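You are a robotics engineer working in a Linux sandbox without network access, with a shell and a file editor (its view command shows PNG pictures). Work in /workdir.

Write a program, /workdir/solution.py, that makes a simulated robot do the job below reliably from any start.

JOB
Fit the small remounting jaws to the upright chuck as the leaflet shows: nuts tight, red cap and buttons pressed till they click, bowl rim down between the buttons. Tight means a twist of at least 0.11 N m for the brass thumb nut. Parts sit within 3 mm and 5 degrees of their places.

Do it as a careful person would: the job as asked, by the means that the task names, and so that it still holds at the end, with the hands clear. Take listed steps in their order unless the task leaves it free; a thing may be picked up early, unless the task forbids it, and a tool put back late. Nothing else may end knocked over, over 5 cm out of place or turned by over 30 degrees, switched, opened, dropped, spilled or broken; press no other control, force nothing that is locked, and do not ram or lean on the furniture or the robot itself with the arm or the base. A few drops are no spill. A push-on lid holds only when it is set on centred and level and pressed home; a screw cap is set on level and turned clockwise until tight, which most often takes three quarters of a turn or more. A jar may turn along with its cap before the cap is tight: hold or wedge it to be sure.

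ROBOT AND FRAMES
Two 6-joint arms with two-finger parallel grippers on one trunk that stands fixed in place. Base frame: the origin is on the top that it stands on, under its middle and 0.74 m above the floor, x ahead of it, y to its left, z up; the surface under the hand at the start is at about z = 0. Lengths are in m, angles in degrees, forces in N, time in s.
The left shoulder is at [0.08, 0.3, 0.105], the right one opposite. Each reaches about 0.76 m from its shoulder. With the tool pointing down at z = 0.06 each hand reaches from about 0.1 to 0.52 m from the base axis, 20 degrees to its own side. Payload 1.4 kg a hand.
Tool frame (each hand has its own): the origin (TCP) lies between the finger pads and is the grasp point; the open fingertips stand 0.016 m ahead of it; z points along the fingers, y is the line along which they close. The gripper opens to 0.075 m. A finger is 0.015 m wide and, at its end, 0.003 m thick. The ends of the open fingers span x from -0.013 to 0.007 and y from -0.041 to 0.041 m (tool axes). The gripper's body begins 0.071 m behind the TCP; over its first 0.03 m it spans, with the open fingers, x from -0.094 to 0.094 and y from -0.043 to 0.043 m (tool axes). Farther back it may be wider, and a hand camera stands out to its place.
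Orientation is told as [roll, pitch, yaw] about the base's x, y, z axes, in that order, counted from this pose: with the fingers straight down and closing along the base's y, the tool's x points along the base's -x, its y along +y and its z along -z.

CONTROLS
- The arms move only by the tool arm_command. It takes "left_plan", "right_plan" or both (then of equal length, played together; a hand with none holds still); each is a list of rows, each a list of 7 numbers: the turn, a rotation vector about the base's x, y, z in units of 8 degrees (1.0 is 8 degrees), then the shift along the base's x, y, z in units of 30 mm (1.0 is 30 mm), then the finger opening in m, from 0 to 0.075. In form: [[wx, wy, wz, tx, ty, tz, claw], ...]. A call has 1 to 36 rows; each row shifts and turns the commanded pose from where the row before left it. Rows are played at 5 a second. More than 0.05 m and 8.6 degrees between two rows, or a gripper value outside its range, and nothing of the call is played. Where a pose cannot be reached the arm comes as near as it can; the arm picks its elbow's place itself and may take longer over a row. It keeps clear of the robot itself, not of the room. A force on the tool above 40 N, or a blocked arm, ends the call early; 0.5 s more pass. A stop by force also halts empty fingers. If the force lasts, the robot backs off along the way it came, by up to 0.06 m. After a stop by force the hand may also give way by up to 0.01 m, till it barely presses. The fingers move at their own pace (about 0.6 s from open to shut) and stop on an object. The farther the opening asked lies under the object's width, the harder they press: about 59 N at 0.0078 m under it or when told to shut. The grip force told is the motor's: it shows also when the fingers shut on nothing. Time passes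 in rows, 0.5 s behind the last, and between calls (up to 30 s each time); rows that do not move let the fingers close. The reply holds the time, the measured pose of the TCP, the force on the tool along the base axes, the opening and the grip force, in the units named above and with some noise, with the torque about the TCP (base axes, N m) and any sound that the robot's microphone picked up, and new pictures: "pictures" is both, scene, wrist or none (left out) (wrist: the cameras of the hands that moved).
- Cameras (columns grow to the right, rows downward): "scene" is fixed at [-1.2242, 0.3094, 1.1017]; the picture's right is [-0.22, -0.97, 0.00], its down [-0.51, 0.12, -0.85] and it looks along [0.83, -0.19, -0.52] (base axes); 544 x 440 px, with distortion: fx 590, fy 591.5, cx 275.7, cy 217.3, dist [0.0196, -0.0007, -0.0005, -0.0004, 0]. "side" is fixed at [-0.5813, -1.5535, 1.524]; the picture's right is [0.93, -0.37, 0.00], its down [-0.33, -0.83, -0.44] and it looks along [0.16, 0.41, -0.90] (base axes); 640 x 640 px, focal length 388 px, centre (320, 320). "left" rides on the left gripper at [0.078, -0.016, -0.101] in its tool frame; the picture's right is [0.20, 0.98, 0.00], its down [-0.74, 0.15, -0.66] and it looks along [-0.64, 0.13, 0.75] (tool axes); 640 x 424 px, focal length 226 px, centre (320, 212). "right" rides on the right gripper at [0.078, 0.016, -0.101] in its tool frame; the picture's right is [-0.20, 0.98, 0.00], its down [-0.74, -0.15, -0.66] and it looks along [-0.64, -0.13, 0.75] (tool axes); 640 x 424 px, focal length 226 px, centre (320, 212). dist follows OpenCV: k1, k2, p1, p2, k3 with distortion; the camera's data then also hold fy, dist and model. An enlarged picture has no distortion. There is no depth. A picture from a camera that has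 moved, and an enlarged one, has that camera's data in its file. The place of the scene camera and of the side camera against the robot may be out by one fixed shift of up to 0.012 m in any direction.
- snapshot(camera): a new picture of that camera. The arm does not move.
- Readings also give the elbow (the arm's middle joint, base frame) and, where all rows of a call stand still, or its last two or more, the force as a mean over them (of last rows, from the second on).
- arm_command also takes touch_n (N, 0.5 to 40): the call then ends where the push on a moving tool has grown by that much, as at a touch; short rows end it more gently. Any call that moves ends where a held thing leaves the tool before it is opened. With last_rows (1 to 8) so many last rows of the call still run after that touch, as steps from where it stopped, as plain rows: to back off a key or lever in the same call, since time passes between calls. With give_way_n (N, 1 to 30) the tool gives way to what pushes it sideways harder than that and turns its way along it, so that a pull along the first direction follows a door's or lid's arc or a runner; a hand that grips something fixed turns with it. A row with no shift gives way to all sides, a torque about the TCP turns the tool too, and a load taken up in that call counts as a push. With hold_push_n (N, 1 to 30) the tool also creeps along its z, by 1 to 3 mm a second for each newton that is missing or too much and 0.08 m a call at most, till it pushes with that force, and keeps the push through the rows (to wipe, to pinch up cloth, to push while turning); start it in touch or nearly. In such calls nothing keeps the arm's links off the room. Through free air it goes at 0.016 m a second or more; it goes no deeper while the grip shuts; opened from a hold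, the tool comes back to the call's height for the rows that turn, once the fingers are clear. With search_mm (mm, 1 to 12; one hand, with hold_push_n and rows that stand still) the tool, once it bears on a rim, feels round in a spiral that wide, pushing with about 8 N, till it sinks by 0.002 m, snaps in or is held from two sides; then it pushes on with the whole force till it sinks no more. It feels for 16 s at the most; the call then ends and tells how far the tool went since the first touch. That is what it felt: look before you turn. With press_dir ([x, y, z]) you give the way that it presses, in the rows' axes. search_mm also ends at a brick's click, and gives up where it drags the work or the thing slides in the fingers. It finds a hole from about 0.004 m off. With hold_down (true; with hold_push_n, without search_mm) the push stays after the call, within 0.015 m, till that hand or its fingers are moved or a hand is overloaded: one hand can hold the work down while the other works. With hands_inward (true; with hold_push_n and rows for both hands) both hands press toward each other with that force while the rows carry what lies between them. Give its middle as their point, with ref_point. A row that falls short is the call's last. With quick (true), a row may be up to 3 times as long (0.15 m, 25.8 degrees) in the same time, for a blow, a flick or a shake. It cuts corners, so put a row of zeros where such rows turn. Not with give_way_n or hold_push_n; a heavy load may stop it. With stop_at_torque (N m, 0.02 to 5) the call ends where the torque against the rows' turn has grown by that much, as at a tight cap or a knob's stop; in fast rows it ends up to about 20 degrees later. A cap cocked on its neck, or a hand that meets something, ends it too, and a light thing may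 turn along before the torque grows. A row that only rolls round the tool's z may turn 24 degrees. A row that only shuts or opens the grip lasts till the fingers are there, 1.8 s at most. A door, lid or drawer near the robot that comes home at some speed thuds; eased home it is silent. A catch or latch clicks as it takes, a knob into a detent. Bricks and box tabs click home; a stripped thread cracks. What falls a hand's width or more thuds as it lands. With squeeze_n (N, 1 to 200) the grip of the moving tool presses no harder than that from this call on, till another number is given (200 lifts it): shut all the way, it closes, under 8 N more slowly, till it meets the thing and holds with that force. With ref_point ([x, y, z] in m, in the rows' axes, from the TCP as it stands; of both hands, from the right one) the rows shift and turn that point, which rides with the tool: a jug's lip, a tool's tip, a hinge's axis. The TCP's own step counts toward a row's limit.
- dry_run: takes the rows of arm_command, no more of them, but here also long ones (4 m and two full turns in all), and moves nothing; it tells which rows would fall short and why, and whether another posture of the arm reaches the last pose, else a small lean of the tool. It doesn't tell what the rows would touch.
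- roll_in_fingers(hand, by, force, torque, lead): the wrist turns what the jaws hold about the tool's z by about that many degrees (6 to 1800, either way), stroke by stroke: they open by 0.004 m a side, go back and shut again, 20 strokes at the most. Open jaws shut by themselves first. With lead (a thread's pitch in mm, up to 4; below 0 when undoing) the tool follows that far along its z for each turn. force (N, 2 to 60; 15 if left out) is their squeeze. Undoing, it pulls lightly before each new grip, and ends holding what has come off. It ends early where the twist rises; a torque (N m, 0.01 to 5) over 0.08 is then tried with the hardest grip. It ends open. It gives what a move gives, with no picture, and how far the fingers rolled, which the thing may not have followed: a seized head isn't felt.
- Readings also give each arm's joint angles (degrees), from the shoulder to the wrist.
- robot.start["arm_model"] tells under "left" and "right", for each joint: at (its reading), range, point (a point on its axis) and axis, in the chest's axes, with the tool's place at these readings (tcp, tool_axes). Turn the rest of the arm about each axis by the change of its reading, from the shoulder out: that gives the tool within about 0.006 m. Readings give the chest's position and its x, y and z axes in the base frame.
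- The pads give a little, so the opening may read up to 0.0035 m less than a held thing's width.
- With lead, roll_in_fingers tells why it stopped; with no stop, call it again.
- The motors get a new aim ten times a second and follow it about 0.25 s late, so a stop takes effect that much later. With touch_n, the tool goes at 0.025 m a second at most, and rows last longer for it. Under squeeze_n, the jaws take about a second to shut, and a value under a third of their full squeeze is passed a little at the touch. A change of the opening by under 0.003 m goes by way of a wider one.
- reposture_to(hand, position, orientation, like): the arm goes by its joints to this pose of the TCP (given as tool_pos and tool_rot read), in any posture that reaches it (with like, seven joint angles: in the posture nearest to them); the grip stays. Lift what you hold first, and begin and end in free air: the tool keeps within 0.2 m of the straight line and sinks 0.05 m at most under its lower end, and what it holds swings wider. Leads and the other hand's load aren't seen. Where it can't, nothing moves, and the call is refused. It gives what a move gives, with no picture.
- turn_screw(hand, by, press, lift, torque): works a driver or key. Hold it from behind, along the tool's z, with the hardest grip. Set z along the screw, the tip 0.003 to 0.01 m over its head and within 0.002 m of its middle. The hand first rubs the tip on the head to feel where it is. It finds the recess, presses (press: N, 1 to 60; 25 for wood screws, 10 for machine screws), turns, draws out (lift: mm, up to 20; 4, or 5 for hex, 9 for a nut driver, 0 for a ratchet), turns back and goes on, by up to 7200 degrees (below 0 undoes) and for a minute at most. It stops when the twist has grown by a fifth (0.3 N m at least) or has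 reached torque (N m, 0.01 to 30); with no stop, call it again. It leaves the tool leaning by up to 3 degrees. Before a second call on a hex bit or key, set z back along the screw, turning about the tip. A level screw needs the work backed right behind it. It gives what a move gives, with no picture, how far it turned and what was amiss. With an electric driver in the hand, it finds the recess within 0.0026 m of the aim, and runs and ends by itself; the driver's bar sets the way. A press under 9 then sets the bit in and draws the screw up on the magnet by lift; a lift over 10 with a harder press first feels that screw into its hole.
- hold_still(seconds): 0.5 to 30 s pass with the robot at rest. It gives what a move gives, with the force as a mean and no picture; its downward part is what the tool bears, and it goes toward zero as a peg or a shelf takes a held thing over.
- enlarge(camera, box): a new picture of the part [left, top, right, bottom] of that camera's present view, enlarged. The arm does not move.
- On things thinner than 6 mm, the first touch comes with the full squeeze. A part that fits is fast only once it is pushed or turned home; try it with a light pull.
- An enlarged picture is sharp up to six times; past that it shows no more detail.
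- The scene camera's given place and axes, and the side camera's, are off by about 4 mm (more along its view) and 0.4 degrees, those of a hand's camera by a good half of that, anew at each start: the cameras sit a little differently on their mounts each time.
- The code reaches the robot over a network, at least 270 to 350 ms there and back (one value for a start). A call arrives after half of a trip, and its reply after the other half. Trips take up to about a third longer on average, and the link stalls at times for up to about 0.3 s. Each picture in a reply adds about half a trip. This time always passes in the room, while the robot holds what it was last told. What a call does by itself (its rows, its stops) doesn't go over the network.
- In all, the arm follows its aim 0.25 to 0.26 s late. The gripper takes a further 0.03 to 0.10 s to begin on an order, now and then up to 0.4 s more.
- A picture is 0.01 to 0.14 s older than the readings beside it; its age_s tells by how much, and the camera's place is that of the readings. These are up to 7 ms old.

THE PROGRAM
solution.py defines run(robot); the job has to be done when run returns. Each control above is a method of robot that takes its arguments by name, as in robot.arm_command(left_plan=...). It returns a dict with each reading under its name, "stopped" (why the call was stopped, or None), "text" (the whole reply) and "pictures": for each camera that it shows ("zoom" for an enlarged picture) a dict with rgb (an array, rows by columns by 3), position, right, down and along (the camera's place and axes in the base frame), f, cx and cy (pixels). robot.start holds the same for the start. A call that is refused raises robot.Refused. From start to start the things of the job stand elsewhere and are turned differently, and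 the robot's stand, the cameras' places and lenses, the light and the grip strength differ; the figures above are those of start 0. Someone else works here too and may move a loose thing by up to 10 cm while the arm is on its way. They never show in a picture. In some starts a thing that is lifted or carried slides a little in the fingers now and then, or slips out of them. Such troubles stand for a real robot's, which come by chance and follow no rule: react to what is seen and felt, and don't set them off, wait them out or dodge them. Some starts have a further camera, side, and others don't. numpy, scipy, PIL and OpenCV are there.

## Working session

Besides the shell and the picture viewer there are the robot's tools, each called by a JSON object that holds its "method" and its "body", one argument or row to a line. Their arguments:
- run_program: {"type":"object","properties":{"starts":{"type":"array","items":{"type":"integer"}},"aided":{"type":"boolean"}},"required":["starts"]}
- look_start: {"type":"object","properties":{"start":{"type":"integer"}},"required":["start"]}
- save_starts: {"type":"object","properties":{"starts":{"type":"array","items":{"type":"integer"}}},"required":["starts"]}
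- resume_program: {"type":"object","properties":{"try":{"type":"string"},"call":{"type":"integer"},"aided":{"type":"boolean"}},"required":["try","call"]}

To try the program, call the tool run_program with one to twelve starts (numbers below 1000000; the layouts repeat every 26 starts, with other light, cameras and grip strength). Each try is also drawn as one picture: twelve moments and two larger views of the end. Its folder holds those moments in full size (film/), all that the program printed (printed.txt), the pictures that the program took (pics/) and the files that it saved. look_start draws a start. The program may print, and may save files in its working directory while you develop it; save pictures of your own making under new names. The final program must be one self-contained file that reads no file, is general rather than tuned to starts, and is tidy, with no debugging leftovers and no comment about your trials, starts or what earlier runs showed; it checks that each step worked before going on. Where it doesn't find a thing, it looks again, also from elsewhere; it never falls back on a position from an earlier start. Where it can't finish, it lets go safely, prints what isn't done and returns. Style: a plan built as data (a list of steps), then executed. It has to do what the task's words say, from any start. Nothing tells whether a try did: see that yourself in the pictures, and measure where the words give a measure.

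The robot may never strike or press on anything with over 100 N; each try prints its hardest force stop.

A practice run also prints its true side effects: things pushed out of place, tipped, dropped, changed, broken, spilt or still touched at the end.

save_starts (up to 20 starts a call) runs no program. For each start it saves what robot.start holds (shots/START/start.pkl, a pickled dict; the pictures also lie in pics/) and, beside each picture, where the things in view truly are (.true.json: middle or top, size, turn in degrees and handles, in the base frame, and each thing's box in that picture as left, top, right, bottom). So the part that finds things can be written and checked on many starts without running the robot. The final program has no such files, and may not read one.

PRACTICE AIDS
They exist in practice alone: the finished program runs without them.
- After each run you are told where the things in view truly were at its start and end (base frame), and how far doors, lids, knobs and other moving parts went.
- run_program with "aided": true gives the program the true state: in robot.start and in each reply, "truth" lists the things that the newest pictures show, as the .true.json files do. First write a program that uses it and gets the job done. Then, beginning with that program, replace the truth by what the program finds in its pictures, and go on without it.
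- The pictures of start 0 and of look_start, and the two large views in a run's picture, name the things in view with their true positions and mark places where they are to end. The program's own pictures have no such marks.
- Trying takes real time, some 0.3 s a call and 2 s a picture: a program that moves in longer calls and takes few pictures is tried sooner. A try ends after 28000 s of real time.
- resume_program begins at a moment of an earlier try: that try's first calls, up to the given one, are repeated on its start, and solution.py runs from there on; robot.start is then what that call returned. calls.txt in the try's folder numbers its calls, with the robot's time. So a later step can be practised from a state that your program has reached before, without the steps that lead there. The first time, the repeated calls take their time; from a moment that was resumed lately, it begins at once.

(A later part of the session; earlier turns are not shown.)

```bash
cd /workdir && cat src/e_world.py src/f_routes.py
```

```text
# ---------------------------------------------------------------- what stands where

STOCK = {BOARD: 1, QUARTER: 4, BOWL: 1, CHUCK: 1, CAP: 1, NUT: 4, BUTTON: 8}
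SMALL = (CAP, NUT, BUTTON)
TURNS = {BOARD: np.arange(0, 180, 10) * DEG, QUARTER: np.arange(0, 360, 12) * DEG}
SIGHT = sizes(0.12, 0.12)
REACH = 0.68
LEANS_AT_REST = {CAP: (0, 61, 121), NUT: (46, 90, 180), BUTTON: (90, 180), QUARTER: (12,), BOWL: (8,)}


def ways_to_lie(shape):
    """Poses in which a part that has fallen may lie on a level surface, with its middle over the origin."""
    poses = [turn(2, yaw) @ turn(1, angle * DEG) @ turn(2, -yaw) @ shift(*-shape.middle)
             for angle in LEANS_AT_REST[shape] for yaw in (np.arange(0, 360, 30) * DEG if angle % 180 else [0])]
    return [raised(T, -carry(T, shape.points)[:, 2].min()) for T in poses]


class World:
    def __init__(self, robot):
        self.errors = Errors()
        self.hands = []
        self.hands += [Hand(robot, name, self.errors, self.hands) for name in HANDS]
        self.things = []
        self.fitted = []
        self.last_seen = {}
        self.failures = []
        self.table = Grid(10 * MM)
        low, high = (extreme([hand.read[:2, 3] for hand in self.hands], axis=0) for extreme in (np.min, np.max))
        x, y, _ = np.moveaxis(self.table.points(), -1, 0)
        self.table.values[(x < high[0] + 0.03) & (y > low[1] - 0.08) & (y < high[1] + 0.08)] = 1

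    def all_of(self, shape):
        return [thing for thing in self.things if thing.shape is shape]

    def on_chuck(self, shape):
        return [part for part in self.fitted if part.shape is shape]

    @property
    def chuck(self):
        return self.all_of(CHUCK)[0]

    def missing(self, shape):
        known = self.things + self.fitted + [hand.held for hand in self.hands if hand.held]
        return STOCK[shape] - sum(thing.shape is shape for thing in known)

    @staticmethod
    def on(board, thing):
        local = carry(inv(board.pose), thing.centre)
        return thing is not board and local[2] > BOARD_TOP and all(abs(local[:2]) < board.shape.points.max(0)[:2])

    def with_parts(self, thing):
        """The thing, and for the chuck all that is fitted to it."""
        return [thing] + [part.within(thing.pose) for part in self.fitted if thing.shape is CHUCK]

    def everything(self, but=None):
        return [piece for thing in self.things if thing is not but for piece in self.with_parts(thing)]

    def around(self, hand, thing):
        """All that may hide the thing from this hand's camera."""
        eye = hand.camera[:3, 3]
        between = np.linspace(eye, thing.centre, 8)
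        size = np.ptp(thing.shape.points[:, 1]) / 2 + 0.04 * (thing.shape is CHUCK) + 0.02
        return hand.body() + [other for other in self.everything(but=thing)
                              if apart(between, other.centre).min() < size + np.ptp(other.shape.points[:, 1]) / 2]

    def relief(self, but=None, plus=()):
        bases = [Thing(CHUCK_BASE, shift(*chuck.pose[:2, 3])) for chuck in self.all_of(CHUCK)]
        return Grid(2 * MM).pile(self.everything(but) + bases + list(plus))

    def unknown(self):
        """How deep each cell lies in the area where no table has been seen, and where a wall may stand."""
        free = (self.table.values > 0) | (Grid(self.table.cell).pile(self.everything()).values > 0)
        free |= ndimage.binary_closing(free, iterations=4)
        depth = Grid(self.table.cell)
        depth.values = ndimage.distance_transform_edt(~free) * depth.cell
        return depth

    def add(self, thing, doubt):
        self.things.append(thing)
        self.errors.add(thing, doubt)

    def remove(self, thing):
        self.last_seen[thing.shape] = thing.centre
        self.things.remove(thing)
        self.errors.remove(thing)

    def look(self, hand, thing, stray=0.0, least=0.5, fewest=20):
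        """Fits the thing in the hand's picture, which corrects the places of both. It may have strayed that far."""
        hand.see()
        errors, camera, pivot = self.errors, hand.camera, shift(*thing.centre)
        pieces, others, entries = self.with_parts(thing), self.around(hand, thing), errors.entries(thing)
        turns = thing.shape in TURNS or thing.shape is CHUCK or lean(thing.pose) > 20 * DEG
        errors.loosen(entries, np.array([0, 0, stray / 0.1 * turns, stray, stray, 0]))
        effect = np.zeros((6, len(errors.state)))
        effect[:, hand.entries] = -lever(thing.centre - hand.tool[:3, 3]) @ hand.effect(hand.read)
        effect[:, entries] = np.eye(6)

        def expected():
            return effect @ errors.spread @ effect.T + np.diag(SIGHT ** 2)

        prior, found = expected(), NO_FIT
        doubt = np.sqrt(np.diag(prior))
        if doubt[3:5].max() < 1.5 * MM:
            found = fit(hand.pictures, camera, pieces, others, pivot, prior, FINE_REACHES)
        if found.quality < least + 0.1:
            count = min(int(doubt[2] / DEG), 18 if thing.shape is CHUCK else 6) * turns
            extent = np.clip(3 * doubt[3:5].max(), 10 * MM, 20 * MM if thing.shape in SMALL else 36 * MM)
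            start = scan(hand.pictures[0], camera, pieces, others, pivot, extent, max(2 * MM, extent / 14),
                         np.arange(-count, count + 1) * 2.5 * DEG)
            surprise = np.maximum(norm(start[3:]) / 2 - doubt[3:5].max(), 0) * np.array([0, 0, 0, 1, 1, 1])
            wide = prior + np.diag(surprise ** 2)
            second = fit(hand.pictures, camera, pieces, others, pivot, wide, (5, 4) + FINE_REACHES, start)
            if second.quality > max(found.quality + 0.05, least):
                errors.loosen(hand.entries[-6:], surprise)
                prior, found = expected(), second
        if found.quality < least or found.count < fewest:
            return False
        errors.learn(effect, prior, found)
        for known in self.things:
            entries, pivot = errors.entries(known), shift(*known.centre)
            known.pose = pivot @ twist(errors.state[entries]) @ inv(pivot) @ known.pose
            errors.state[entries] = 0
        return True

    def measure(self, hand, part, doubt):
        """Fits one part of those on the chuck by itself, after a look at the whole chuck."""
        frame = self.chuck.pose
        thing = part.within(frame)
        others = hand.body() + [other.within(frame) for other in self.fitted if other is not part]
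        pivot = thing.pose @ shift(*part.shape.middle)
        found = fit(hand.pictures, hand.camera, [thing], others, pivot, np.diag(doubt ** 2), FINE_REACHES)
        if found.quality > 0.5 and found.count >= 15:
            part.pose = inv(frame) @ pivot @ twist(found.change) @ inv(pivot) @ thing.pose
        return found.quality > 0.5 and found.count >= 15

    def in_view(self, hand, thing):
        camera = hand.camera
        ahead = thing.centre - camera[:3, 3]
        return (0.03 < ahead @ camera[:3, 2] and norm(ahead) < 0.42
                and hand.pictures[0].inside(hand.pictures[0].project(camera, thing.centre), 10))

    def take_bearings(self, hand):
        """Fits the large things that show in the hand's picture."""
        hand.see()
        for thing in [t for t in self.things if t.shape not in SMALL and self.in_view(hand, t)]:
            self.look(hand, thing, least=0.6)

    def doubles(self, thing):
        """Whether a like thing is already known at this one's place."""
        size = max(0.45 * np.ptp(thing.shape.points[:, 1]), 12 * MM)
        return any(other is not thing and other.shape is thing.shape and apart(other.centre, thing.centre) < size
                   for other in self.everything())

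    def how_it_lies(self, hand, shape, spot, upright):
        """The pose near the spot in which a part that may have fallen matches best, and its doubt."""
        hand.see(carry(spot, box((-1, 1), (-1, 1), (0, 1)) / MM * np.ptp(shape.points, axis=0).max() * 0.7))
        on_level = shape in SMALL and spot[2, 3] < 2 * BOARD_TOP
        doubt = sizes([1, 1, 0.01], 0.3) if on_level else sizes([4, 4, 0.01], [0.3, 0.3, 4])
        others, matches = self.around(hand, Thing(shape, spot @ upright)), []
        for pose in [upright] + ways_to_lie(shape):
            thing = Thing(shape, spot @ pose)
            pivot = shift(*thing.centre)
            start = scan(hand.pictures[-1], hand.camera, [thing], others, pivot, 10 * MM, 2 * MM)
            found = fit(hand.pictures, hand.camera, [thing], others, pivot,
                        np.diag((doubt + sizes([0, 0, 12], [8, 8, 0])) ** 2), (5, 4) + FINE_REACHES, start)
            merit = found.quality * found.count / (found.count + 15) + 0.03 * (pose is upright)
            matches.append((merit, pivot @ twist(found.change) @ inv(pivot) @ thing.pose))
        return max(matches, key=lambda match: match[0])[1], doubt

    def find(self, hand, shape):
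        """Seeks in the hand's picture the things of this shape that are missing."""
        picture, astray = hand.pictures[0], shape in self.last_seen and shape in LEANS_AT_REST
        alike = likeness(picture.tints() - hand.green, shape.tint)
        supports = [self.all_of(BOARD) if shape in SMALL else []]
        supports += [[thing for thing in self.everything() if thing.shape not in SMALL]] * astray
        floors = [Grid(3 * MM if shape in SMALL else 6 * MM).pile(things) for things in supports]
        places = np.unique(np.vstack([floor.tops() for floor in floors]), axis=0)
        places = places[(apart(places, hand.camera[:3, 3]) < 0.35)
                        & np.any([apart(places, h.foot) < REACH for h in self.hands], axis=0)]
        if shape in (BUTTON, CAP) and not astray:
            places = places[places[:, 2] > 0]
        upright = shift(-shape.middle[0], 0, CHUCK_TOP * (shape is CHUCK))
        similar = [thing for thing in self.everything() if norm(thing.shape.tint - shape.tint) < 0.3]
        blind = picture.cover(hand.camera, hand.body() + similar)
        seen_from, misses = hand.camera, 0
        for blot in blots(picture, seen_from, alike, blind, Thing(shape, upright), places, TURNS.get(shape, np.zeros(1))):
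            corrected = hand.camera @ inv(seen_from) @ blot
            spot = level(*corrected[:2, 3], blot[2, 3], heading(corrected))
            thing, doubt = Thing(shape, spot @ upright), sizes([0.15, 0.15, 0.01], 0.3)
            if self.doubles(thing):
                continue
            if astray:
                thing.pose, doubt = self.how_it_lies(hand, shape, spot, upright)
            self.add(thing, doubt)
            whole = len(thing.edges(hand.camera[:3, 3]).points)
            seen = self.look(hand, thing, 0.1, 0.55, whole * (0.65 if shape is BOARD else 0.45))
            if not seen or self.doubles(thing):
                self.errors.remove(self.things.pop())
                misses += 1
            if misses == 4 or self.missing(shape) == 0:
                break

    def take_stock(self, hand):
        """Learns what it can from the hand's picture: missing things, and where there is bare table."""
        hand.see()
        picture = hand.pictures[0]
        if hand.green is None:
            hand.green = table_tint(picture, picture.cover(hand.camera, hand.body()[:2]))
        if hand.green is None:
            return
        self.take_bearings(hand)
        for shape in STOCK:
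            if self.missing(shape) > 0 and (shape not in SMALL or self.all_of(BOARD)):
                self.find(hand, shape)
        camera, points = hand.camera, self.table.points()
        pixels = picture.project(camera, points)
        shown = picture.inside(pixels) & (norm(points - camera[:3, 3], axis=-1) < 0.5)
        shown &= (points - camera[:3, 3]) @ camera[:3, 2] > 0.03
        tints = picture.sample(pixels, picture.tints()) - hand.green
        self.table.values[shown & (norm(tints[..., :2], axis=-1) < 0.09)] = 1
# ---------------------------------------------------------------- which hand takes what, and how

TIPS = np.array(FINGER_TIP) * MM


def grips(low, tilts=(-15, -5, 5, 12, 20, 27, 34, 41)):
    """Tool poses round a part's axis, leaning by these angles, with the fingertips at this height in mm."""
    on_axis = np.array([-2, 0, 5])
    poses = [turn(1, -tilt * DEG) @ DOWN @ shift(*(-on_axis * MM)) for tilt in tilts]
    return np.array([raised(T, low * MM - carry(T, TIPS)[:, 2].min()) for T in poses])


# width: between the pads; entry: how high over its seat a part first touches;
# lead: the point that has to meet its mate; push: the presses in N that seat it.
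Handling = namedtuple("Handling", "width grips spins entry lead push clicks")
ALL_ROUND = np.array([turn(2, a * DEG) for a in range(0, 360, 15)])
ACROSS_QUARTER = np.vstack([turn(2, a * DEG) @ shift(63 * MM) @ turn(2, side * DEG) @ grips(2)
                            for a in (0, -22, 22, -32, 32) for side in (90, -90)])
HANDLING = {
    CAP: Handling(13 * MM, grips(7), ALL_ROUND, 8 * MM, (0, 0, -8 * MM), (9, 14, 20, 27), True),
    QUARTER: Handling(59 * MM, ACROSS_QUARTER, np.eye(4)[None], STUD_HEIGHT, (STUD_RADIUS, 0, 0), (), False),
    NUT: Handling(21 * MM, grips(5), ALL_ROUND, STUD_HEIGHT - PLY, (0, 0, 0), (), False),
    BUTTON: Handling(16.5 * MM, grips(4), ALL_ROUND, 10 * MM, (0, 0, -10 * MM), (9, 14, 20, 27), True),
    BOWL: Handling(43 * MM, grips(56), ALL_ROUND, 16 * MM, (0, 0, 0), (), False),
}
GRIP_ROOM, RELEASE_ROOM = 16 * MM, 9 * MM
FIRM_OVERHANG = 28.5 * MM  # A part that is gripped farther from its middle droops in the fingers.
FIRST_TURN, STROKE_STEP = ALL_ROUND[:-7:-1], 7.5 * DEG
ALL_LEANS = ALL_ROUND[:, None] @ np.array([turn(1, -tilt * DEG) @ DOWN for tilt in range(-35, 46, 5)])
NEVER = 200.0

# The robot keeps its hands out of these rods (two ends and a radius in mm) round its mast and each arm's foot.
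MAST = [((0, 0, 0), (0, 0, 8), 62), ((-7, 0, 30), (-146, 0, 500), 31)]
FOOT = [((0, -73, 21), (0, 73, 21), 48), ((0, 0, 0), (0, 0, 300), 52)]


def depth_in(rods, points):
    """How deep in mm the deepest of the points lies in the rods."""
    depths = []
    for start, end, radius in rods:
        along, offsets = np.subtract(end, start), points / MM - start
        nearest = np.clip(offsets @ along / (along @ along), 0, 1)[..., None] * along
        depths.append(radius - norm(offsets - nearest, axis=-1).min(-1))
    return np.max(depths, axis=0)


class Place:
    """Where a part is to go: a pose on the chuck, or on a part that is fitted to it."""

    def __init__(self, pose, chuck, part=None):
        self.within, self.chuck, self.part = pose, chuck, part

    @property
    def pose(self):
        return self.chuck.pose @ (self.part.pose @ self.within if self.part else self.within)


Route = namedtuple("Route", "hand thing grip place")


class Planner:
    """Weighs tool poses by reach, by room for the gripper and by how well the camera sees."""

    def __init__(self, world, relief=None):
        self.world, self.relief, self.unknown = world, relief or world.relief(), world.unknown()
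        self.fringe = Grid(self.relief.cell)
        self.fringe.values = ndimage.grey_dilation(self.relief.values, size=9)

    def costs(self, hand, poses, opening, rise, push=0, wary=0.3):
        q = hand.rough_angles(poses)
        room = np.minimum(joint_room(q), joint_room(hand.rough_angles(raised(poses, rise)))) / DEG
        cost, within = np.full(room.shape, NEVER), room > 1
        poses, q, room = poses[within], q[within], room[within]
        outline = hand_points(opening)
        points = carry(poses, outline)
        upper = points[:, outline[:, 2] < -20 * MM]
        sunk = (self.relief.at(points) - points[..., 2]).max(-1, initial=0) / MM
        grazing = np.minimum((self.fringe.at(upper) - upper[..., 2] + 3 * MM).max(-1, initial=0) / MM, 25)
        elbow = SHOULDER_OUT + UPPER_ARM * np.sin(q[:, 1]) - 0.05
        elbow = hand.foot + ring(elbow, 0, q[:, 0])
        astray = np.maximum(self.unknown.at(points).max(-1, initial=0), self.unknown.at(elbow)) / MM
        crowded = [depth_in(FOOT, points - arm.foot * [1, 1, 0]) for arm in self.world.hands] + [depth_in(MAST, points)]
        crowded = np.maximum(np.max(crowded, axis=0) + 22, 0)
        failed = sum(np.exp(-(((q - angles) / (12 * DEG)) ** 2).sum(1))
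                     for who, angles in self.world.failures if who is hand)
        tilt = np.arctan2(-poses[:, 2, 0], -poses[:, 2, 2]) / DEG
        overhang = -0.24 * np.sin(q[:, 1:4].sum(1)) - 0.044 * np.cos(q[:, 5])
        short = np.maximum(q[:, 3] + push * overhang / JOINT_STIFFNESS[3] - JOINT_HIGH[3], 0) / DEG
        stretched = np.maximum(-30 - q[:, 2] / DEG, 0)
        cost[within] = (np.maximum(7 - room, 0) + 25 * sunk + grazing + wary * astray + ((tilt - 8) / 14) ** 2 + short
                        + 15 * failed + (q[:, 5] / (80 * DEG)) ** 2 + (crowded / 6) ** 2 + (stretched / 10) ** 2)
        return np.minimum(cost, NEVER)

    def taking(self, hand, thing):
        """The cost of each spin and grip for taking the thing."""
        how = HANDLING[thing.shape]
        return self.costs(hand, thing.pose @ how.spins[:, None] @ how.grips, min(how.width + GRIP_ROOM, WIDE_OPEN), 12 * MM)

    def putting(self, hand, shape, place, held=None):
        """The cost of each spin and grip for putting a part in its place."""
        how = HANDLING[shape]
        poses = place.pose @ how.spins[:, None] @ (how.grips if held is None else inv(held.pose)[None])
        costs = self.costs(hand, poses, how.width + RELEASE_ROOM, how.entry + 7 * MM, 12 * how.clicks)
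        return np.max([np.roll(costs, k, axis=0) for k in range(len(FIRST_TURN) * (shape is NUT) + 1)], axis=0)

    def table(self, shape, things, places):
        """The cost for each thing, place, hand and grip. With None for a place, that of the taking alone."""
        hands, overhang = self.world.hands, apart(HANDLING[shape].grips[:, :3, 3], shape.middle)
        takes = np.array([[self.taking(hand, thing).min(0) for hand in hands] for thing in things])
        puts = np.array([[self.putting(hand, shape, place).min(0) + NEVER * (overhang > FIRM_OVERHANG) if place
                          else 0 * overhang for hand in hands] for place in places])
        return np.minimum(takes[:, None] + puts + (overhang / (22 * MM)) ** 4, NEVER)

    def route_of(self, thing, place, costs):
        index, grip = np.unravel_index(costs.argmin(), costs.shape)
        hand, how = self.world.hands[index], HANDLING[thing.shape]
        return Route(hand, thing, how.spins[self.taking(hand, thing)[:, grip].argmin()] @ how.grips[grip], place)

    def outlook(self, thing, seat, things, seats):
        """What the other parts would cost once this one is in this seat."""
        things, seats = [t for t in things if t is not thing], [s for s in seats if s is not seat]
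        if not things or not seats:
            return 0.0
        later = Planner(self.world, self.world.relief(but=thing, plus=[Thing(thing.shape, seat.pose)]))
        best = later.table(thing.shape, things, seats).min((2, 3))
        return best[linear_sum_assignment(best)].sum()

    def route(self, shape, seats, detour):
        """The move to a seat that leaves the other parts easiest.

        A part that has fallen over comes first. It gets no place yet, nor does a part
        that is easier by the cost of a detour to just take than to take to a seat.
        """
        things = self.world.all_of(shape)
        for thing in things:
            route = self.righting(thing) if shape in SMALL and lean(thing.pose) > 20 * DEG else None
            if route:
                return route
        costs, takes = np.split(self.table(shape, things, seats + [None]), [len(seats)], axis=1)
        best = costs.min((2, 3))
        if takes.min() == NEVER:
            raise Trouble(f"no hand can take a {shape.name}")
        if best.min() >= min(takes.min() + detour, NEVER):
            i = takes.min((1, 2, 3)).argmin()
            return self.route_of(things[i], None, takes[i, 0])
        pairs = np.ndindex(best.shape) if shape is QUARTER else zip(*linear_sum_assignment(best))
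        totals = {(i, j): best[i, j] + self.outlook(things[i], seats[j], things, seats)
                  + 30 * apart(things[i].centre, self.world.chuck.centre) for i, j in pairs if best[i, j] < NEVER}
        i, j = min(totals, key=totals.get)
        return self.route_of(things[i], seats[j], costs[i, j])

    def righting(self, thing):
        """How to take a small part that has fallen over, from as near to its upper side as may be."""
        axis, hands = thing.pose[:3, 2], self.world.hands
        middle = level(*carry(thing.pose, (0, 0, 12 * MM)), np.arctan2(axis[1], axis[0]))
        poses = (middle @ ALL_LEANS @ shift(z=-9 * MM)).reshape(-1, 4, 4)
        poses = poses[abs(poses[:, :3, 1] @ axis) < 0.15]
        floor = max(carry(thing.pose, thing.shape.points)[:, 2].min(), 0) + 2 * MM
        poses[:, 2, 3] += np.maximum(floor - carry(poses, TIPS)[..., 2].min(-1), 0)
        costs = np.array([self.costs(hand, poses, HANDLING[thing.shape].width + GRIP_ROOM, 12 * MM) for hand in hands])
        askew = np.arccos(np.clip(-poses[:, :3, 2] @ axis, -1, 1)) / DEG
        index, best = np.unravel_index((costs + np.maximum(askew - 25, 0)).argmin(), costs.shape)
        return Route(hands[index], thing, inv(thing.pose) @ poses[best], None) if costs[index, best] < NEVER / 2 else None

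    def seat_for(self, hand, seats, detour):
        """The best seat for what the hand holds, unless the hold isn't firm or a detour costs less."""
        costs = [self.putting(hand, hand.held.shape, seat, hand.held).min() for seat in seats]
        return seats[np.argmin(costs)] if hand.firm and min(costs) < detour else None

    def stopover(self, hand):
        """The tool's pose for setting down on bare table what it holds, as near to upright as may be."""
        shape, hands, points = hand.held.shape, self.world.hands, self.unknown.points()
        bare = (self.relief.at(points) == 0) & (self.unknown.values == 0) & (points[..., 0] > 0.08)
        bare &= np.all([apart(points, arm.foot) > 0.1 for arm in hands], axis=0)
        room = ndimage.distance_transform_edt(bare) * self.unknown.cell
        spots = points[::4, ::4][room[::4, ::4] > np.ptp(shape.points[:, 1]) / 2 + 25 * MM]
        spots = spots[np.argsort(np.max([apart(spots, arm.foot) for arm in hands], axis=0))[:30]]
        if len(spots):
            poses = np.array([shift(*spot) for spot in spots])[:, None, None] @ ALL_LEANS @ shift(*-hand.held.centre)
            load = np.vstack([TIPS, carry(hand.held.pose, shape.points)])
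            poses[..., 2, 3] -= carry(poses[0], load)[..., 2].min(-1) - 0.1 * MM
            costs = self.costs(hand, poses, HANDLING[shape].width + RELEASE_ROOM, 30 * MM)
            leans = np.arccos(np.clip((poses @ hand.held.pose)[..., 2, 2], -1, 1)) / DEG
            taking_anew = np.minimum(costs[..., :1] + costs[..., -1:], 60) / 2 * (leans > 45)
            best = np.unravel_index((costs + leans + taking_anew).argmin(), costs.shape)
            if costs[best] < NEVER / 2:
                return poses[best]
        raise Trouble(f"there is no room to set a {shape.name} down")

    def stroke(self, pose):
        """The hand, the grip and the run of spins that turn a nut at this pose farthest clockwise."""
        spins = np.array([turn(2, -a) for a in np.arange(0, 4 * np.pi, STROKE_STEP)])
        how, options = HANDLING[NUT], []
        for hand in self.world.hands:
            costs = self.costs(hand, pose @ spins[:, None] @ how.grips, how.width + GRIP_ROOM, 4 * MM)
            for grip, column in zip(how.grips, costs.T):
                runs, count = ndimage.label(column < 20)
                for run in (runs == i + 1 for i in range(count)):
                    options.append((1 / (1 + column[run].mean() / 6) * run.sum(), hand, spins[run] @ grip))
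        if not options:
            raise Trouble("no hand can turn a nut")
        return max(options, key=lambda option: option[0])[1:]

    def view(self, point, side):
        """A hand and a pose from which its camera sees the point, from the given side if it can."""
        looks = np.array([turn(1, -tilt * DEG) @ DOWN @ shift(-5 * MM, 0, -0.15) for tilt in (0, 15, 30, 45)])
        poses = shift(*point) @ ALL_ROUND[:, None] @ looks
        costs = np.array([self.costs(hand, poses, WIDE_OPEN, 0, wary=2) + 4 * abs(hand.rough_angles(poses)[..., 5] - side)
                          for hand in self.world.hands])
        index, spin, look = np.unravel_index(costs.argmin(), costs.shape)
        return (self.world.hands[index], poses[spin, look]) if costs.min() < 20 else (None, None)
```

```bash
cd /workdir && cat src/g_skills.py src/h_plan.py
```

```text
# ---------------------------------------------------------------- what the hands do

SURVEY = {"left": [[-25, 12, -17, -16, 0, 9], [3, -9, -5, -15, -5, 91], [-14, -14, 5, -11, -4, 110],
                   [-46, -14, 6, -12, -3, 42]],
          "right": [[-6, -7, -3, -9, 3, -61], [37, -22, 3, -11, 7, -87], [43, -17, 16, -8, 0, 8],
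                    [-13, -19, 17, -8, 1, -23]]}
SPOTS = box((150, 330, 500), np.arange(-700, 701, 200), [0])
PARKED = np.array([0, -10, -45, -50, 0, 0]) * DEG
PECKS = np.array([[0, 0], [0, 0], [1, 0], [-1, 0], [0, 1], [0, -1], [2, 0], [-2, 0]]) * 0.9 * MM
THREAD_START, PITCH = 6 * MM, 1 * MM
NUT_SQUEEZE, NUT_OPEN, SNUG, TIGHT = 50, 40 * MM, 0.12, 0.17
PATIENCE = 25
DETOUR_COSTS = (40, 40, 50, 70, 100, 140, 190)


class Fitter:
    def __init__(self, robot):
        self.world = World(robot)
        self.refusal = robot.Refused
        self.goal = None

    # -- getting about

    def lifted(self, hand, pose, floor):
        """The pose raised till hand and load are above the floor, leaning outward as far as the arm then needs."""
        points = hand_points(hand.claw)
        if hand.held:
            points = np.vstack([points, carry(hand.held.pose, hand.held.shape.points)])
        outward = np.cross(unit((pose[:3, 3] - hand.foot) * [1, 1, 0]), [0, 0, 1])
        options = [moved(pose, np.r_[outward * pitch * DEG, 0, 0, 0]) for pitch in range(0, 48, 3)]
        options = np.array([raised(T, max(floor - carry(T, points)[:, 2].min(), 0)) for T in options])
        return options[np.minimum(joint_room(hand.rough_angles(options)), DEG).argmax()]

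    def way(self, hand, pose):
        """Aims that lead up, over everything on the table and down to the pose."""
        floor = max(self.world.relief().values.max(), CHUCK_TOP + STUD_HEIGHT) + 22 * MM
        floor += 40 * MM * (not hand.firm)
        start, end = (self.lifted(hand, T, floor) for T in (hand.tool, pose))
        middle = tool_pose(hand.foot, hand.rough_angles(np.array([start, end])).mean(0))
        middle[:3, 3] = (start[:3, 3] + end[:3, 3]) / 2
        farthest_back = min(*hand.rough_angles(np.array([start, end]))[:, 1], -12 * DEG)
        while apart(middle[:3, 3], hand.foot) < 0.2 or hand.rough_angles(middle)[1] < farthest_back:
            middle[:2, 3] += 10 * MM * unit(middle[:2, 3] - hand.foot[:2])
        start, middle, end, pose = map(hand.reading_at, (start, self.lifted(hand, middle, floor), end, pose))
        return (hand.line(hand.aim, start, 25 * MM) + [start] + hand.swing(start, middle) + hand.swing(middle, end)
                + [end] + hand.line(end, pose, 25 * MM))

    def park(self, hand):
        if abs(hand.q - PARKED).max() > 10 * DEG:
            hand.play(self.way(hand, tool_pose(hand.foot, PARKED)))

    def clear_for(self, hand):
        for other in self.world.hands:
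            if other is not hand:
                self.park(other)

    def visit(self, hand, pose):
        """Goes to the pose and takes stock from there."""
        self.goal, hand.claw = (hand, hand.angles_at(pose)), WIDE_OPEN
        self.clear_for(hand)
        aims = self.way(hand, pose)
        hand.play(aims + aims[-1:] * 2, pictures="wrist")
        self.world.take_stock(hand)

    def hover(self, hand, pose, height):
        """Comes to rest over the pose, if the way down to it is open too, and takes a picture."""
        self.goal = hand, hand.angles_at(pose)
        self.clear_for(hand)
        aims = self.way(hand, self.lifted(hand, raised(pose, height), 0))
        inward = unit((hand.foot - pose[:3, 3]) * [1, 1, 0]) * 4 * MM
        hand.rehearse(aims, hand.reading_at(shift(*inward) @ pose))
        hand.settle(aims, pictures="wrist")

    def rise(self, hand, height, **options):
        hand.steer(hand.straight(self.lifted(hand, raised(hand.tool, height), 0)), **options)

    def approach(self, hand, pose):
        """Brings the open fingers from near by to the pose."""
        for allowance in (1, 1, 1.2, 1.5, 2, 2.5):
            if norm(gap(hand.tool, pose) / sizes(3, [2.5, 2.5, 1.2])) < allowance:
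                return
            hand.steer(hand.straight(pose))
        raise Trouble(f"the {hand.name} hand doesn't get to its place")

    # -- finding things

    def survey(self):
        for hand in self.world.hands:
            hand.set_camera()
            self.world.take_stock(hand)
        for hand, pose in self.lookouts():
            self.attempt(self.visit, hand, pose)
        for shape in STOCK:
            self.search(shape)

    def lookouts(self):
        return [(hand, tool_pose(hand.foot, np.array(angles) * DEG))
                for hand in self.world.hands for angles in SURVEY[hand.name]]

    def search(self, shape):
        """Looks round till no part of this shape is missing: where one was last known, then all over."""
        world = self.world
        if shape in SMALL:
            self.search(BOARD)
        spots = [world.last_seen[shape]] if shape in world.last_seen else []
        spots += [board.centre for board in world.all_of(BOARD) if shape in SMALL]
        near = (Planner(world).view(spot, side * DEG) for spot in spots for side in (0, 80, -80))
        middle = np.mean(spots or [thing.centre for thing in world.things] or [SPOTS.mean(0)], axis=0)
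        far = (Planner(world).view(spot, 0) for spot in sorted(SPOTS, key=lambda spot: apart(spot, middle)))
        views = itertools.chain(near, far, self.lookouts())
        while world.missing(shape) > 0:
            hand, pose = next(views, (None, NEVER))
            if pose is NEVER:
                raise GiveUp(f"a {shape.name} is nowhere to be seen")
            if hand and not hand.held:
                self.attempt(self.visit, hand, pose)

    def sight(self, hand, thing, stray):
        """Fits a loose thing and what stands round it. What is not where it was is forgotten."""
        world = self.world
        hand.see(carry(thing.pose, thing.shape.points))
        boards = [board for board in world.all_of(BOARD) if world.on(board, thing)]
        lost = [board for board in boards if not world.look(hand, board, stray / 2)]
        if not world.look(hand, thing, stray):
            for gone in {thing, *lost, *(t for board in lost for t in world.things if world.on(board, t))}:
                world.remove(gone)
            world.take_stock(hand)
            raise Trouble(f"a {thing.shape.name} is not where it was")
        near = [t for t in world.things if t.shape in SMALL and t is not thing and world.in_view(hand, t)]
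        for other in sorted(near, key=lambda t: apart(t.centre, thing.centre))[:4 * bool(boards)]:
            world.look(hand, other, 0.1 * MM, least=0.65)

    # -- taking and putting

    def pick(self, hand, thing, grip):
        world, how = self.world, HANDLING[thing.shape]
        planned = thing.pose
        hand.claw = min(how.width + GRIP_ROOM, WIDE_OPEN)
        self.hover(hand, thing.pose @ grip, 30 * MM)
        self.sight(hand, thing, 2 * MM)
        if norm(gap(planned @ grip, thing.pose @ grip) / sizes(8, 20)) > 1:
            raise Trouble(f"a {thing.shape.name} has been moved")
        self.approach(hand, thing.pose @ grip)
        hand.grip(0, squeeze_n=200, pictures="wrist")
        if abs(hand.opening - how.width) > 4 * MM:
            raise Trouble(f"the fingers missed a {thing.shape.name}")
        hand.see(carry(thing.pose, thing.shape.points))
        seen = world.look(hand, thing, 1 * MM, fewest=10)
        hand.held_first = inv(hand.tool) @ thing.pose
        if not seen:
            hand.held_first = shift(y=-carry(hand.held_first, grip[:3, 3])[1]) @ hand.held_first
        hand.held = Thing(thing.shape, hand.held_first)
        hand.firm = apart(grip[:3, 3], thing.shape.middle) <= FIRM_OVERHANG
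        world.remove(thing)
        self.rise(hand, 18 * MM)

    def take_aim(self, hand, place):
        """Fits the held part and what it is to go on, in one picture."""
        world, shape = self.world, hand.held.shape
        near = shape.middle + box((-22, 22), (-22, 22), (-10, 10))
        hand.see(np.vstack([carry(hand.tool @ hand.held.pose, shape.points), carry(shift(*place.pose[:3, 3]), near)]))
        hand.check_hold()
        if not world.look(hand, world.chuck, least=0.4):
            raise Trouble("the chuck doesn't show as it should")
        if place.part:
            world.measure(hand, place.part, sizes([0.1, 0.1, 0.2], [0.2, 0.2, 0.1]))

    def line_up(self, hand, place, spin, offset):
        """Turns the wrist till the shoulder alone would bring the part onto its mate. Gives the shoulder's turn."""
        how = HANDLING[hand.held.shape]
        for tries_left in range(4, -1, -1):
            self.take_aim(hand, place)
            seat, part = place.pose @ spin, hand.tool @ hand.held.pose
            lead, mouth = carry(part, how.lead), carry(raised(seat, how.entry), how.lead)
            J = lever(lead - hand.tool[:3, 3]) @ jacobian(hand.foot, hand.q)
            shoulder = (mouth[2] - lead[2]) / J[5, 1]
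            aside = carry(turn(2, hand.q[0]), [*offset, 0])
            miss = np.r_[gap(seat, part)[2], (lead + J[3:, 1] * shoulder - mouth - aside)[:2]]
            if norm(miss[1:]) > 20 * MM:
                raise Trouble(f"a {hand.held.shape.name} doesn't get over its place")
            used = slice(0 if len(how.spins) == 1 else 1, 3)
            if not tries_left or norm((miss / [0.7 * DEG, 0.45 * MM, 0.45 * MM])[used]) < 1:
                return np.eye(6)[1] * (shoulder - 3 * MM / J[5, 1])
            turns = np.linalg.solve(J[2:5][used, 3:6 - used.start], miss[used])
            hand.steer([hand.q - np.r_[0, 0, 0, turns, 0][:6]], pictures="wrist")

    def put(self, hand, place):
        """Brings the held part into its place, makes sure that it is in, and lets go."""
        shape, how = hand.held.shape, HANDLING[hand.held.shape]
        spin = how.spins[Planner(self.world).putting(hand, shape, place, hand.held).argmin()]
        rest = THREAD_START * (shape is NUT)

        def over(height, turned=np.eye(4)):
            return raised(place.pose @ spin @ turned, height) @ inv(hand.held.pose)

        def height():
            return carry(inv(place.pose @ spin) @ hand.tool @ hand.held.pose, how.lead)[2] - how.lead[2] - rest

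        def pull(pose):
            hand.press(pose, -5)
            if height() > 3 * MM:
                raise Trouble(f"a {shape.name} doesn't hold in its place")

        self.hover(hand, over(0), how.entry + 18 * MM)
        self.take_aim(hand, place)
        hand.clicked = False
        for offset in PECKS:
            hand.steer(hand.straight(over(how.entry + 5 * MM)), pictures="wrist")
            dip = self.line_up(hand, place, spin, offset)
            hand.drive([hand.q + dip * share for share in (0.4, 0.7, 1)])
            hand.press(over(rest), 3)
            if 3.5 * MM < height() < how.entry - 2 * MM:
                hand.press(over(rest), 7)
            if height() < 3.5 * MM:
                break
            hand.relax()
        else:
            raise Trouble(f"a {shape.name} doesn't go into its place")
        if how.clicks:
            for force in how.push:
                if not hand.clicked:
                    hand.press(over(0), force)
            if not hand.clicked:
                pull(over(0))
        if rest:
            hand.follow([over(rest, turned) for turned in FIRST_TURN], 3)
            pull(over(rest, FIRST_TURN[-1]))
        self.let_go(hand)

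    def set_down(self, hand):
        """Sets the held part down on bare table, where it can be found and taken anew."""
        pose = Planner(self.world).stopover(hand)
        self.world.last_seen[hand.held.shape] = pose[:3, 3]
        self.hover(hand, pose, 55 * MM)
        self.world.take_bearings(hand)
        hand.press(pose, 3)
        self.let_go(hand)
        self.world.take_stock(hand)

    def let_go(self, hand):
        hand.relax()
        width = HANDLING[hand.held.shape].width
        hand.held, hand.firm = None, True
        hand.grip(min(width + RELEASE_ROOM, WIDE_OPEN))
        self.rise(hand, 30 * MM, pictures="wrist")

    def confirm(self, hand, part):
        """Tells whether the part shows where it was fitted."""
        world, seat = self.world, part.pose
        hand.see(carry(world.chuck.pose @ seat, part.shape.points))
        world.look(hand, world.chuck, least=0.4)
        if not world.measure(hand, part, sizes(3, 1)):
            return False
        return norm(part.centre - carry(seat, part.shape.middle)) < 3 * MM and lean(part.pose) < 7 * DEG

    def tighten(self, nut):
        """Spins the nut down stroke by stroke, then turns it slowly till it holds against the full twist."""
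        world = self.world
        seat = Place(level(*nut.pose[:2, 3], PLY), world.chuck)
        hand, stroke = Planner(world).stroke(seat.pose)
        hand.claw, snug = NUT_OPEN, False
        self.hover(hand, seat.pose @ stroke[0], 25 * MM)
        hand.see(carry(seat.pose, NUT.points))
        if not world.look(hand, world.chuck, least=0.35):
            raise Trouble("the chuck doesn't show as it should")
        for _ in range(int(1.5 * THREAD_START / PITCH * 2 * np.pi / STROKE_STEP / len(stroke)) + 4):
            poses = raised(seat.pose @ stroke, nut.pose[2, 3] - PLY)
            self.approach(hand, poses[0])
            hand.grip(0, squeeze_n=NUT_SQUEEZE)
            if abs(hand.opening - HANDLING[NUT].width) > 3 * MM:
                raise Trouble("the fingers missed a nut")
            if snug:
                reply = hand.follow(poses[1:6], 1, stop_at_torque=TIGHT)
            else:
                reply = hand.follow(poses[:0:-3][::-1], 1, stop_at_torque=SNUG, quick=True)
            resisted = "torque" in (reply["stopped"] or "")
            reached = np.argmin([norm(gap(pose, hand.tool)[:3]) for pose in poses])
            nut.pose = shift(*nut.pose[:2, 3], max(nut.pose[2, 3] - PITCH * reached * STROKE_STEP / (2 * np.pi), PLY))
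            if reply["stopped"]:
                hand.relax()
            hand.grip(NUT_OPEN)
            if snug and resisted:
                break
            snug = resisted
            hand.follow(poses[:max(reached, 1):3][::-1], 0, quick=True)
        else:
            raise Trouble("a nut doesn't get tight")
        self.rise(hand, 30 * MM, pictures="wrist")
        nut.pose = seat.within
        for quarter in world.on_chuck(QUARTER):
            if apart(quarter.centre, nut.centre) < 25 * MM:
                quarter.pose = turn(2, heading(quarter.pose))
        if not self.confirm(hand, nut):
            raise Trouble("a nut isn't down on its quarter")

    # -- the steps of the job

    def attempt(self, action, *arguments):
        """Tells whether the action ran without trouble."""
        try:
            action(*arguments)
        except (Trouble, self.refusal) as trouble:
            print("Trouble:", trouble)
            self.recover()
            return False
        return True

    def persist(self, action, *arguments):
        if not any(self.attempt(action, *arguments) for _ in range(PATIENCE)):
            raise GiveUp("the trouble doesn't go away")

    def recover(self):
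        """Marks the posture that failed, and brings what is known of the fingers up to date."""
        self.world.failures += [self.goal] * bool(self.goal)
        self.goal = None
        for hand in self.world.hands:
            with contextlib.suppress(Trouble):
                hand.relax()
                if hand.held:
                    hand.see(carry(hand.tool @ hand.held.pose, hand.held.shape.points))
                    hand.check_hold()
            if hand.held and hand.opening < HANDLING[hand.held.shape].width - 5 * MM:
                self.world.last_seen[hand.held.shape] = hand.tool[:3, 3] * [1, 1, 0]
                hand.held, hand.firm = None, True
            if not hand.held and hand.claw == 0:
                with contextlib.suppress(Trouble):
                    hand.grip(min(hand.opening + GRIP_ROOM, WIDE_OPEN))

    def find_all(self):
        self.persist(self.survey)

    def fetch(self, shape, seats):
        """Gets a part into a hand, held so that it can go to one of the seats. Gives the hand and the seat."""
        world = self.world
        for detour in DETOUR_COSTS:
            hand, place = next((hand for hand in world.hands if hand.held), None), None
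            if not hand:
                self.search(shape)
                hand, thing, grip, place = Planner(world).route(shape, seats, detour)
                self.pick(hand, thing, grip)
            place = place or Planner(world).seat_for(hand, seats, detour)
            if place:
                return hand, place
            self.set_down(hand)
        raise GiveUp(f"a {shape.name} can't be brought to its place")

    def fill_seat(self, shape, seats):
        """Fits one part, and strikes its seat off the list."""
        world = self.world
        hand, place = self.fetch(shape, seats)
        self.put(hand, place)
        part = Thing(shape, raised(inv(world.chuck.pose) @ place.pose, THREAD_START * (shape is NUT)))
        world.fitted.append(part)
        if not self.confirm(hand, part) and shape not in SMALL:
            world.fitted.remove(part)
            world.add(part.within(world.chuck.pose), sizes(2, 3))
            raise Trouble(f"a {shape.name} doesn't sit in its place")
        seats.remove(place)

    def fit_parts(self, shape, seats):
        seats = seats(self.world)
        while seats:
            self.persist(self.fill_seat, shape, seats)

    def tighten_nuts(self):
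        for nut in self.world.on_chuck(NUT):
            self.persist(self.tighten, nut)

    def stand_clear(self):
        """Puts down what a hand still holds, and takes both hands away."""
        for hand in self.world.hands:
            if hand.held:
                self.set_down(hand)
            self.park(hand)


# ---------------------------------------------------------------- the job

def on_chuck(poses):
    return lambda world: [Place(pose, world.chuck) for pose in poses]


def on_quarters(poses):
    return lambda world: [Place(pose, world.chuck, quarter) for quarter in world.on_chuck(QUARTER) for pose in poses]


JAWS = [turn(2, a * DEG) for a in (0, 90, 180, 270)]
STUDS = [jaw @ shift(STUD_RADIUS, 0, PLY) for jaw in JAWS]
OUTERMOST_HOLES = [turn(2, side * BUTTON_ANGLE) @ shift(BUTTON_RADIUS, 0, PLY) for side in (1, -1)]

Step = namedtuple("Step", "words action arguments")
PLAN = [
    Step("find the chuck and all the parts", Fitter.find_all, ()),
    Step("press the red cap into the bore", Fitter.fit_parts, (CAP, on_chuck([shift(z=-BORE_DEPTH)]))),
    Step("set the four quarters on their studs and pins", Fitter.fit_parts, (QUARTER, on_chuck(JAWS))),
    Step("start the four thumb nuts on the studs", Fitter.fit_parts, (NUT, on_chuck(STUDS))),
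    Step("screw the nuts tight", Fitter.tighten_nuts, ()),
    Step("press the eight buttons into the outermost holes", Fitter.fit_parts, (BUTTON, on_quarters(OUTERMOST_HOLES))),
    Step("set the bowl rim down between the buttons", Fitter.fit_parts, (BOWL, on_chuck([shift(z=PLY)]))),
]


def run(robot):
    fitter = Fitter(robot)
    for index, step in enumerate(PLAN):
        try:
            step.action(fitter, *step.arguments)
        except GiveUp as reason:
            print(f"Gave up: {reason}. Not done:", "; ".join(left.words for left in PLAN[index:]))
            break
    else:
        print("All steps are done.")
    try:
        fitter.persist(fitter.stand_clear)
    except GiveUp as reason:
        print(f"The hands aren't clear: {reason}")
```

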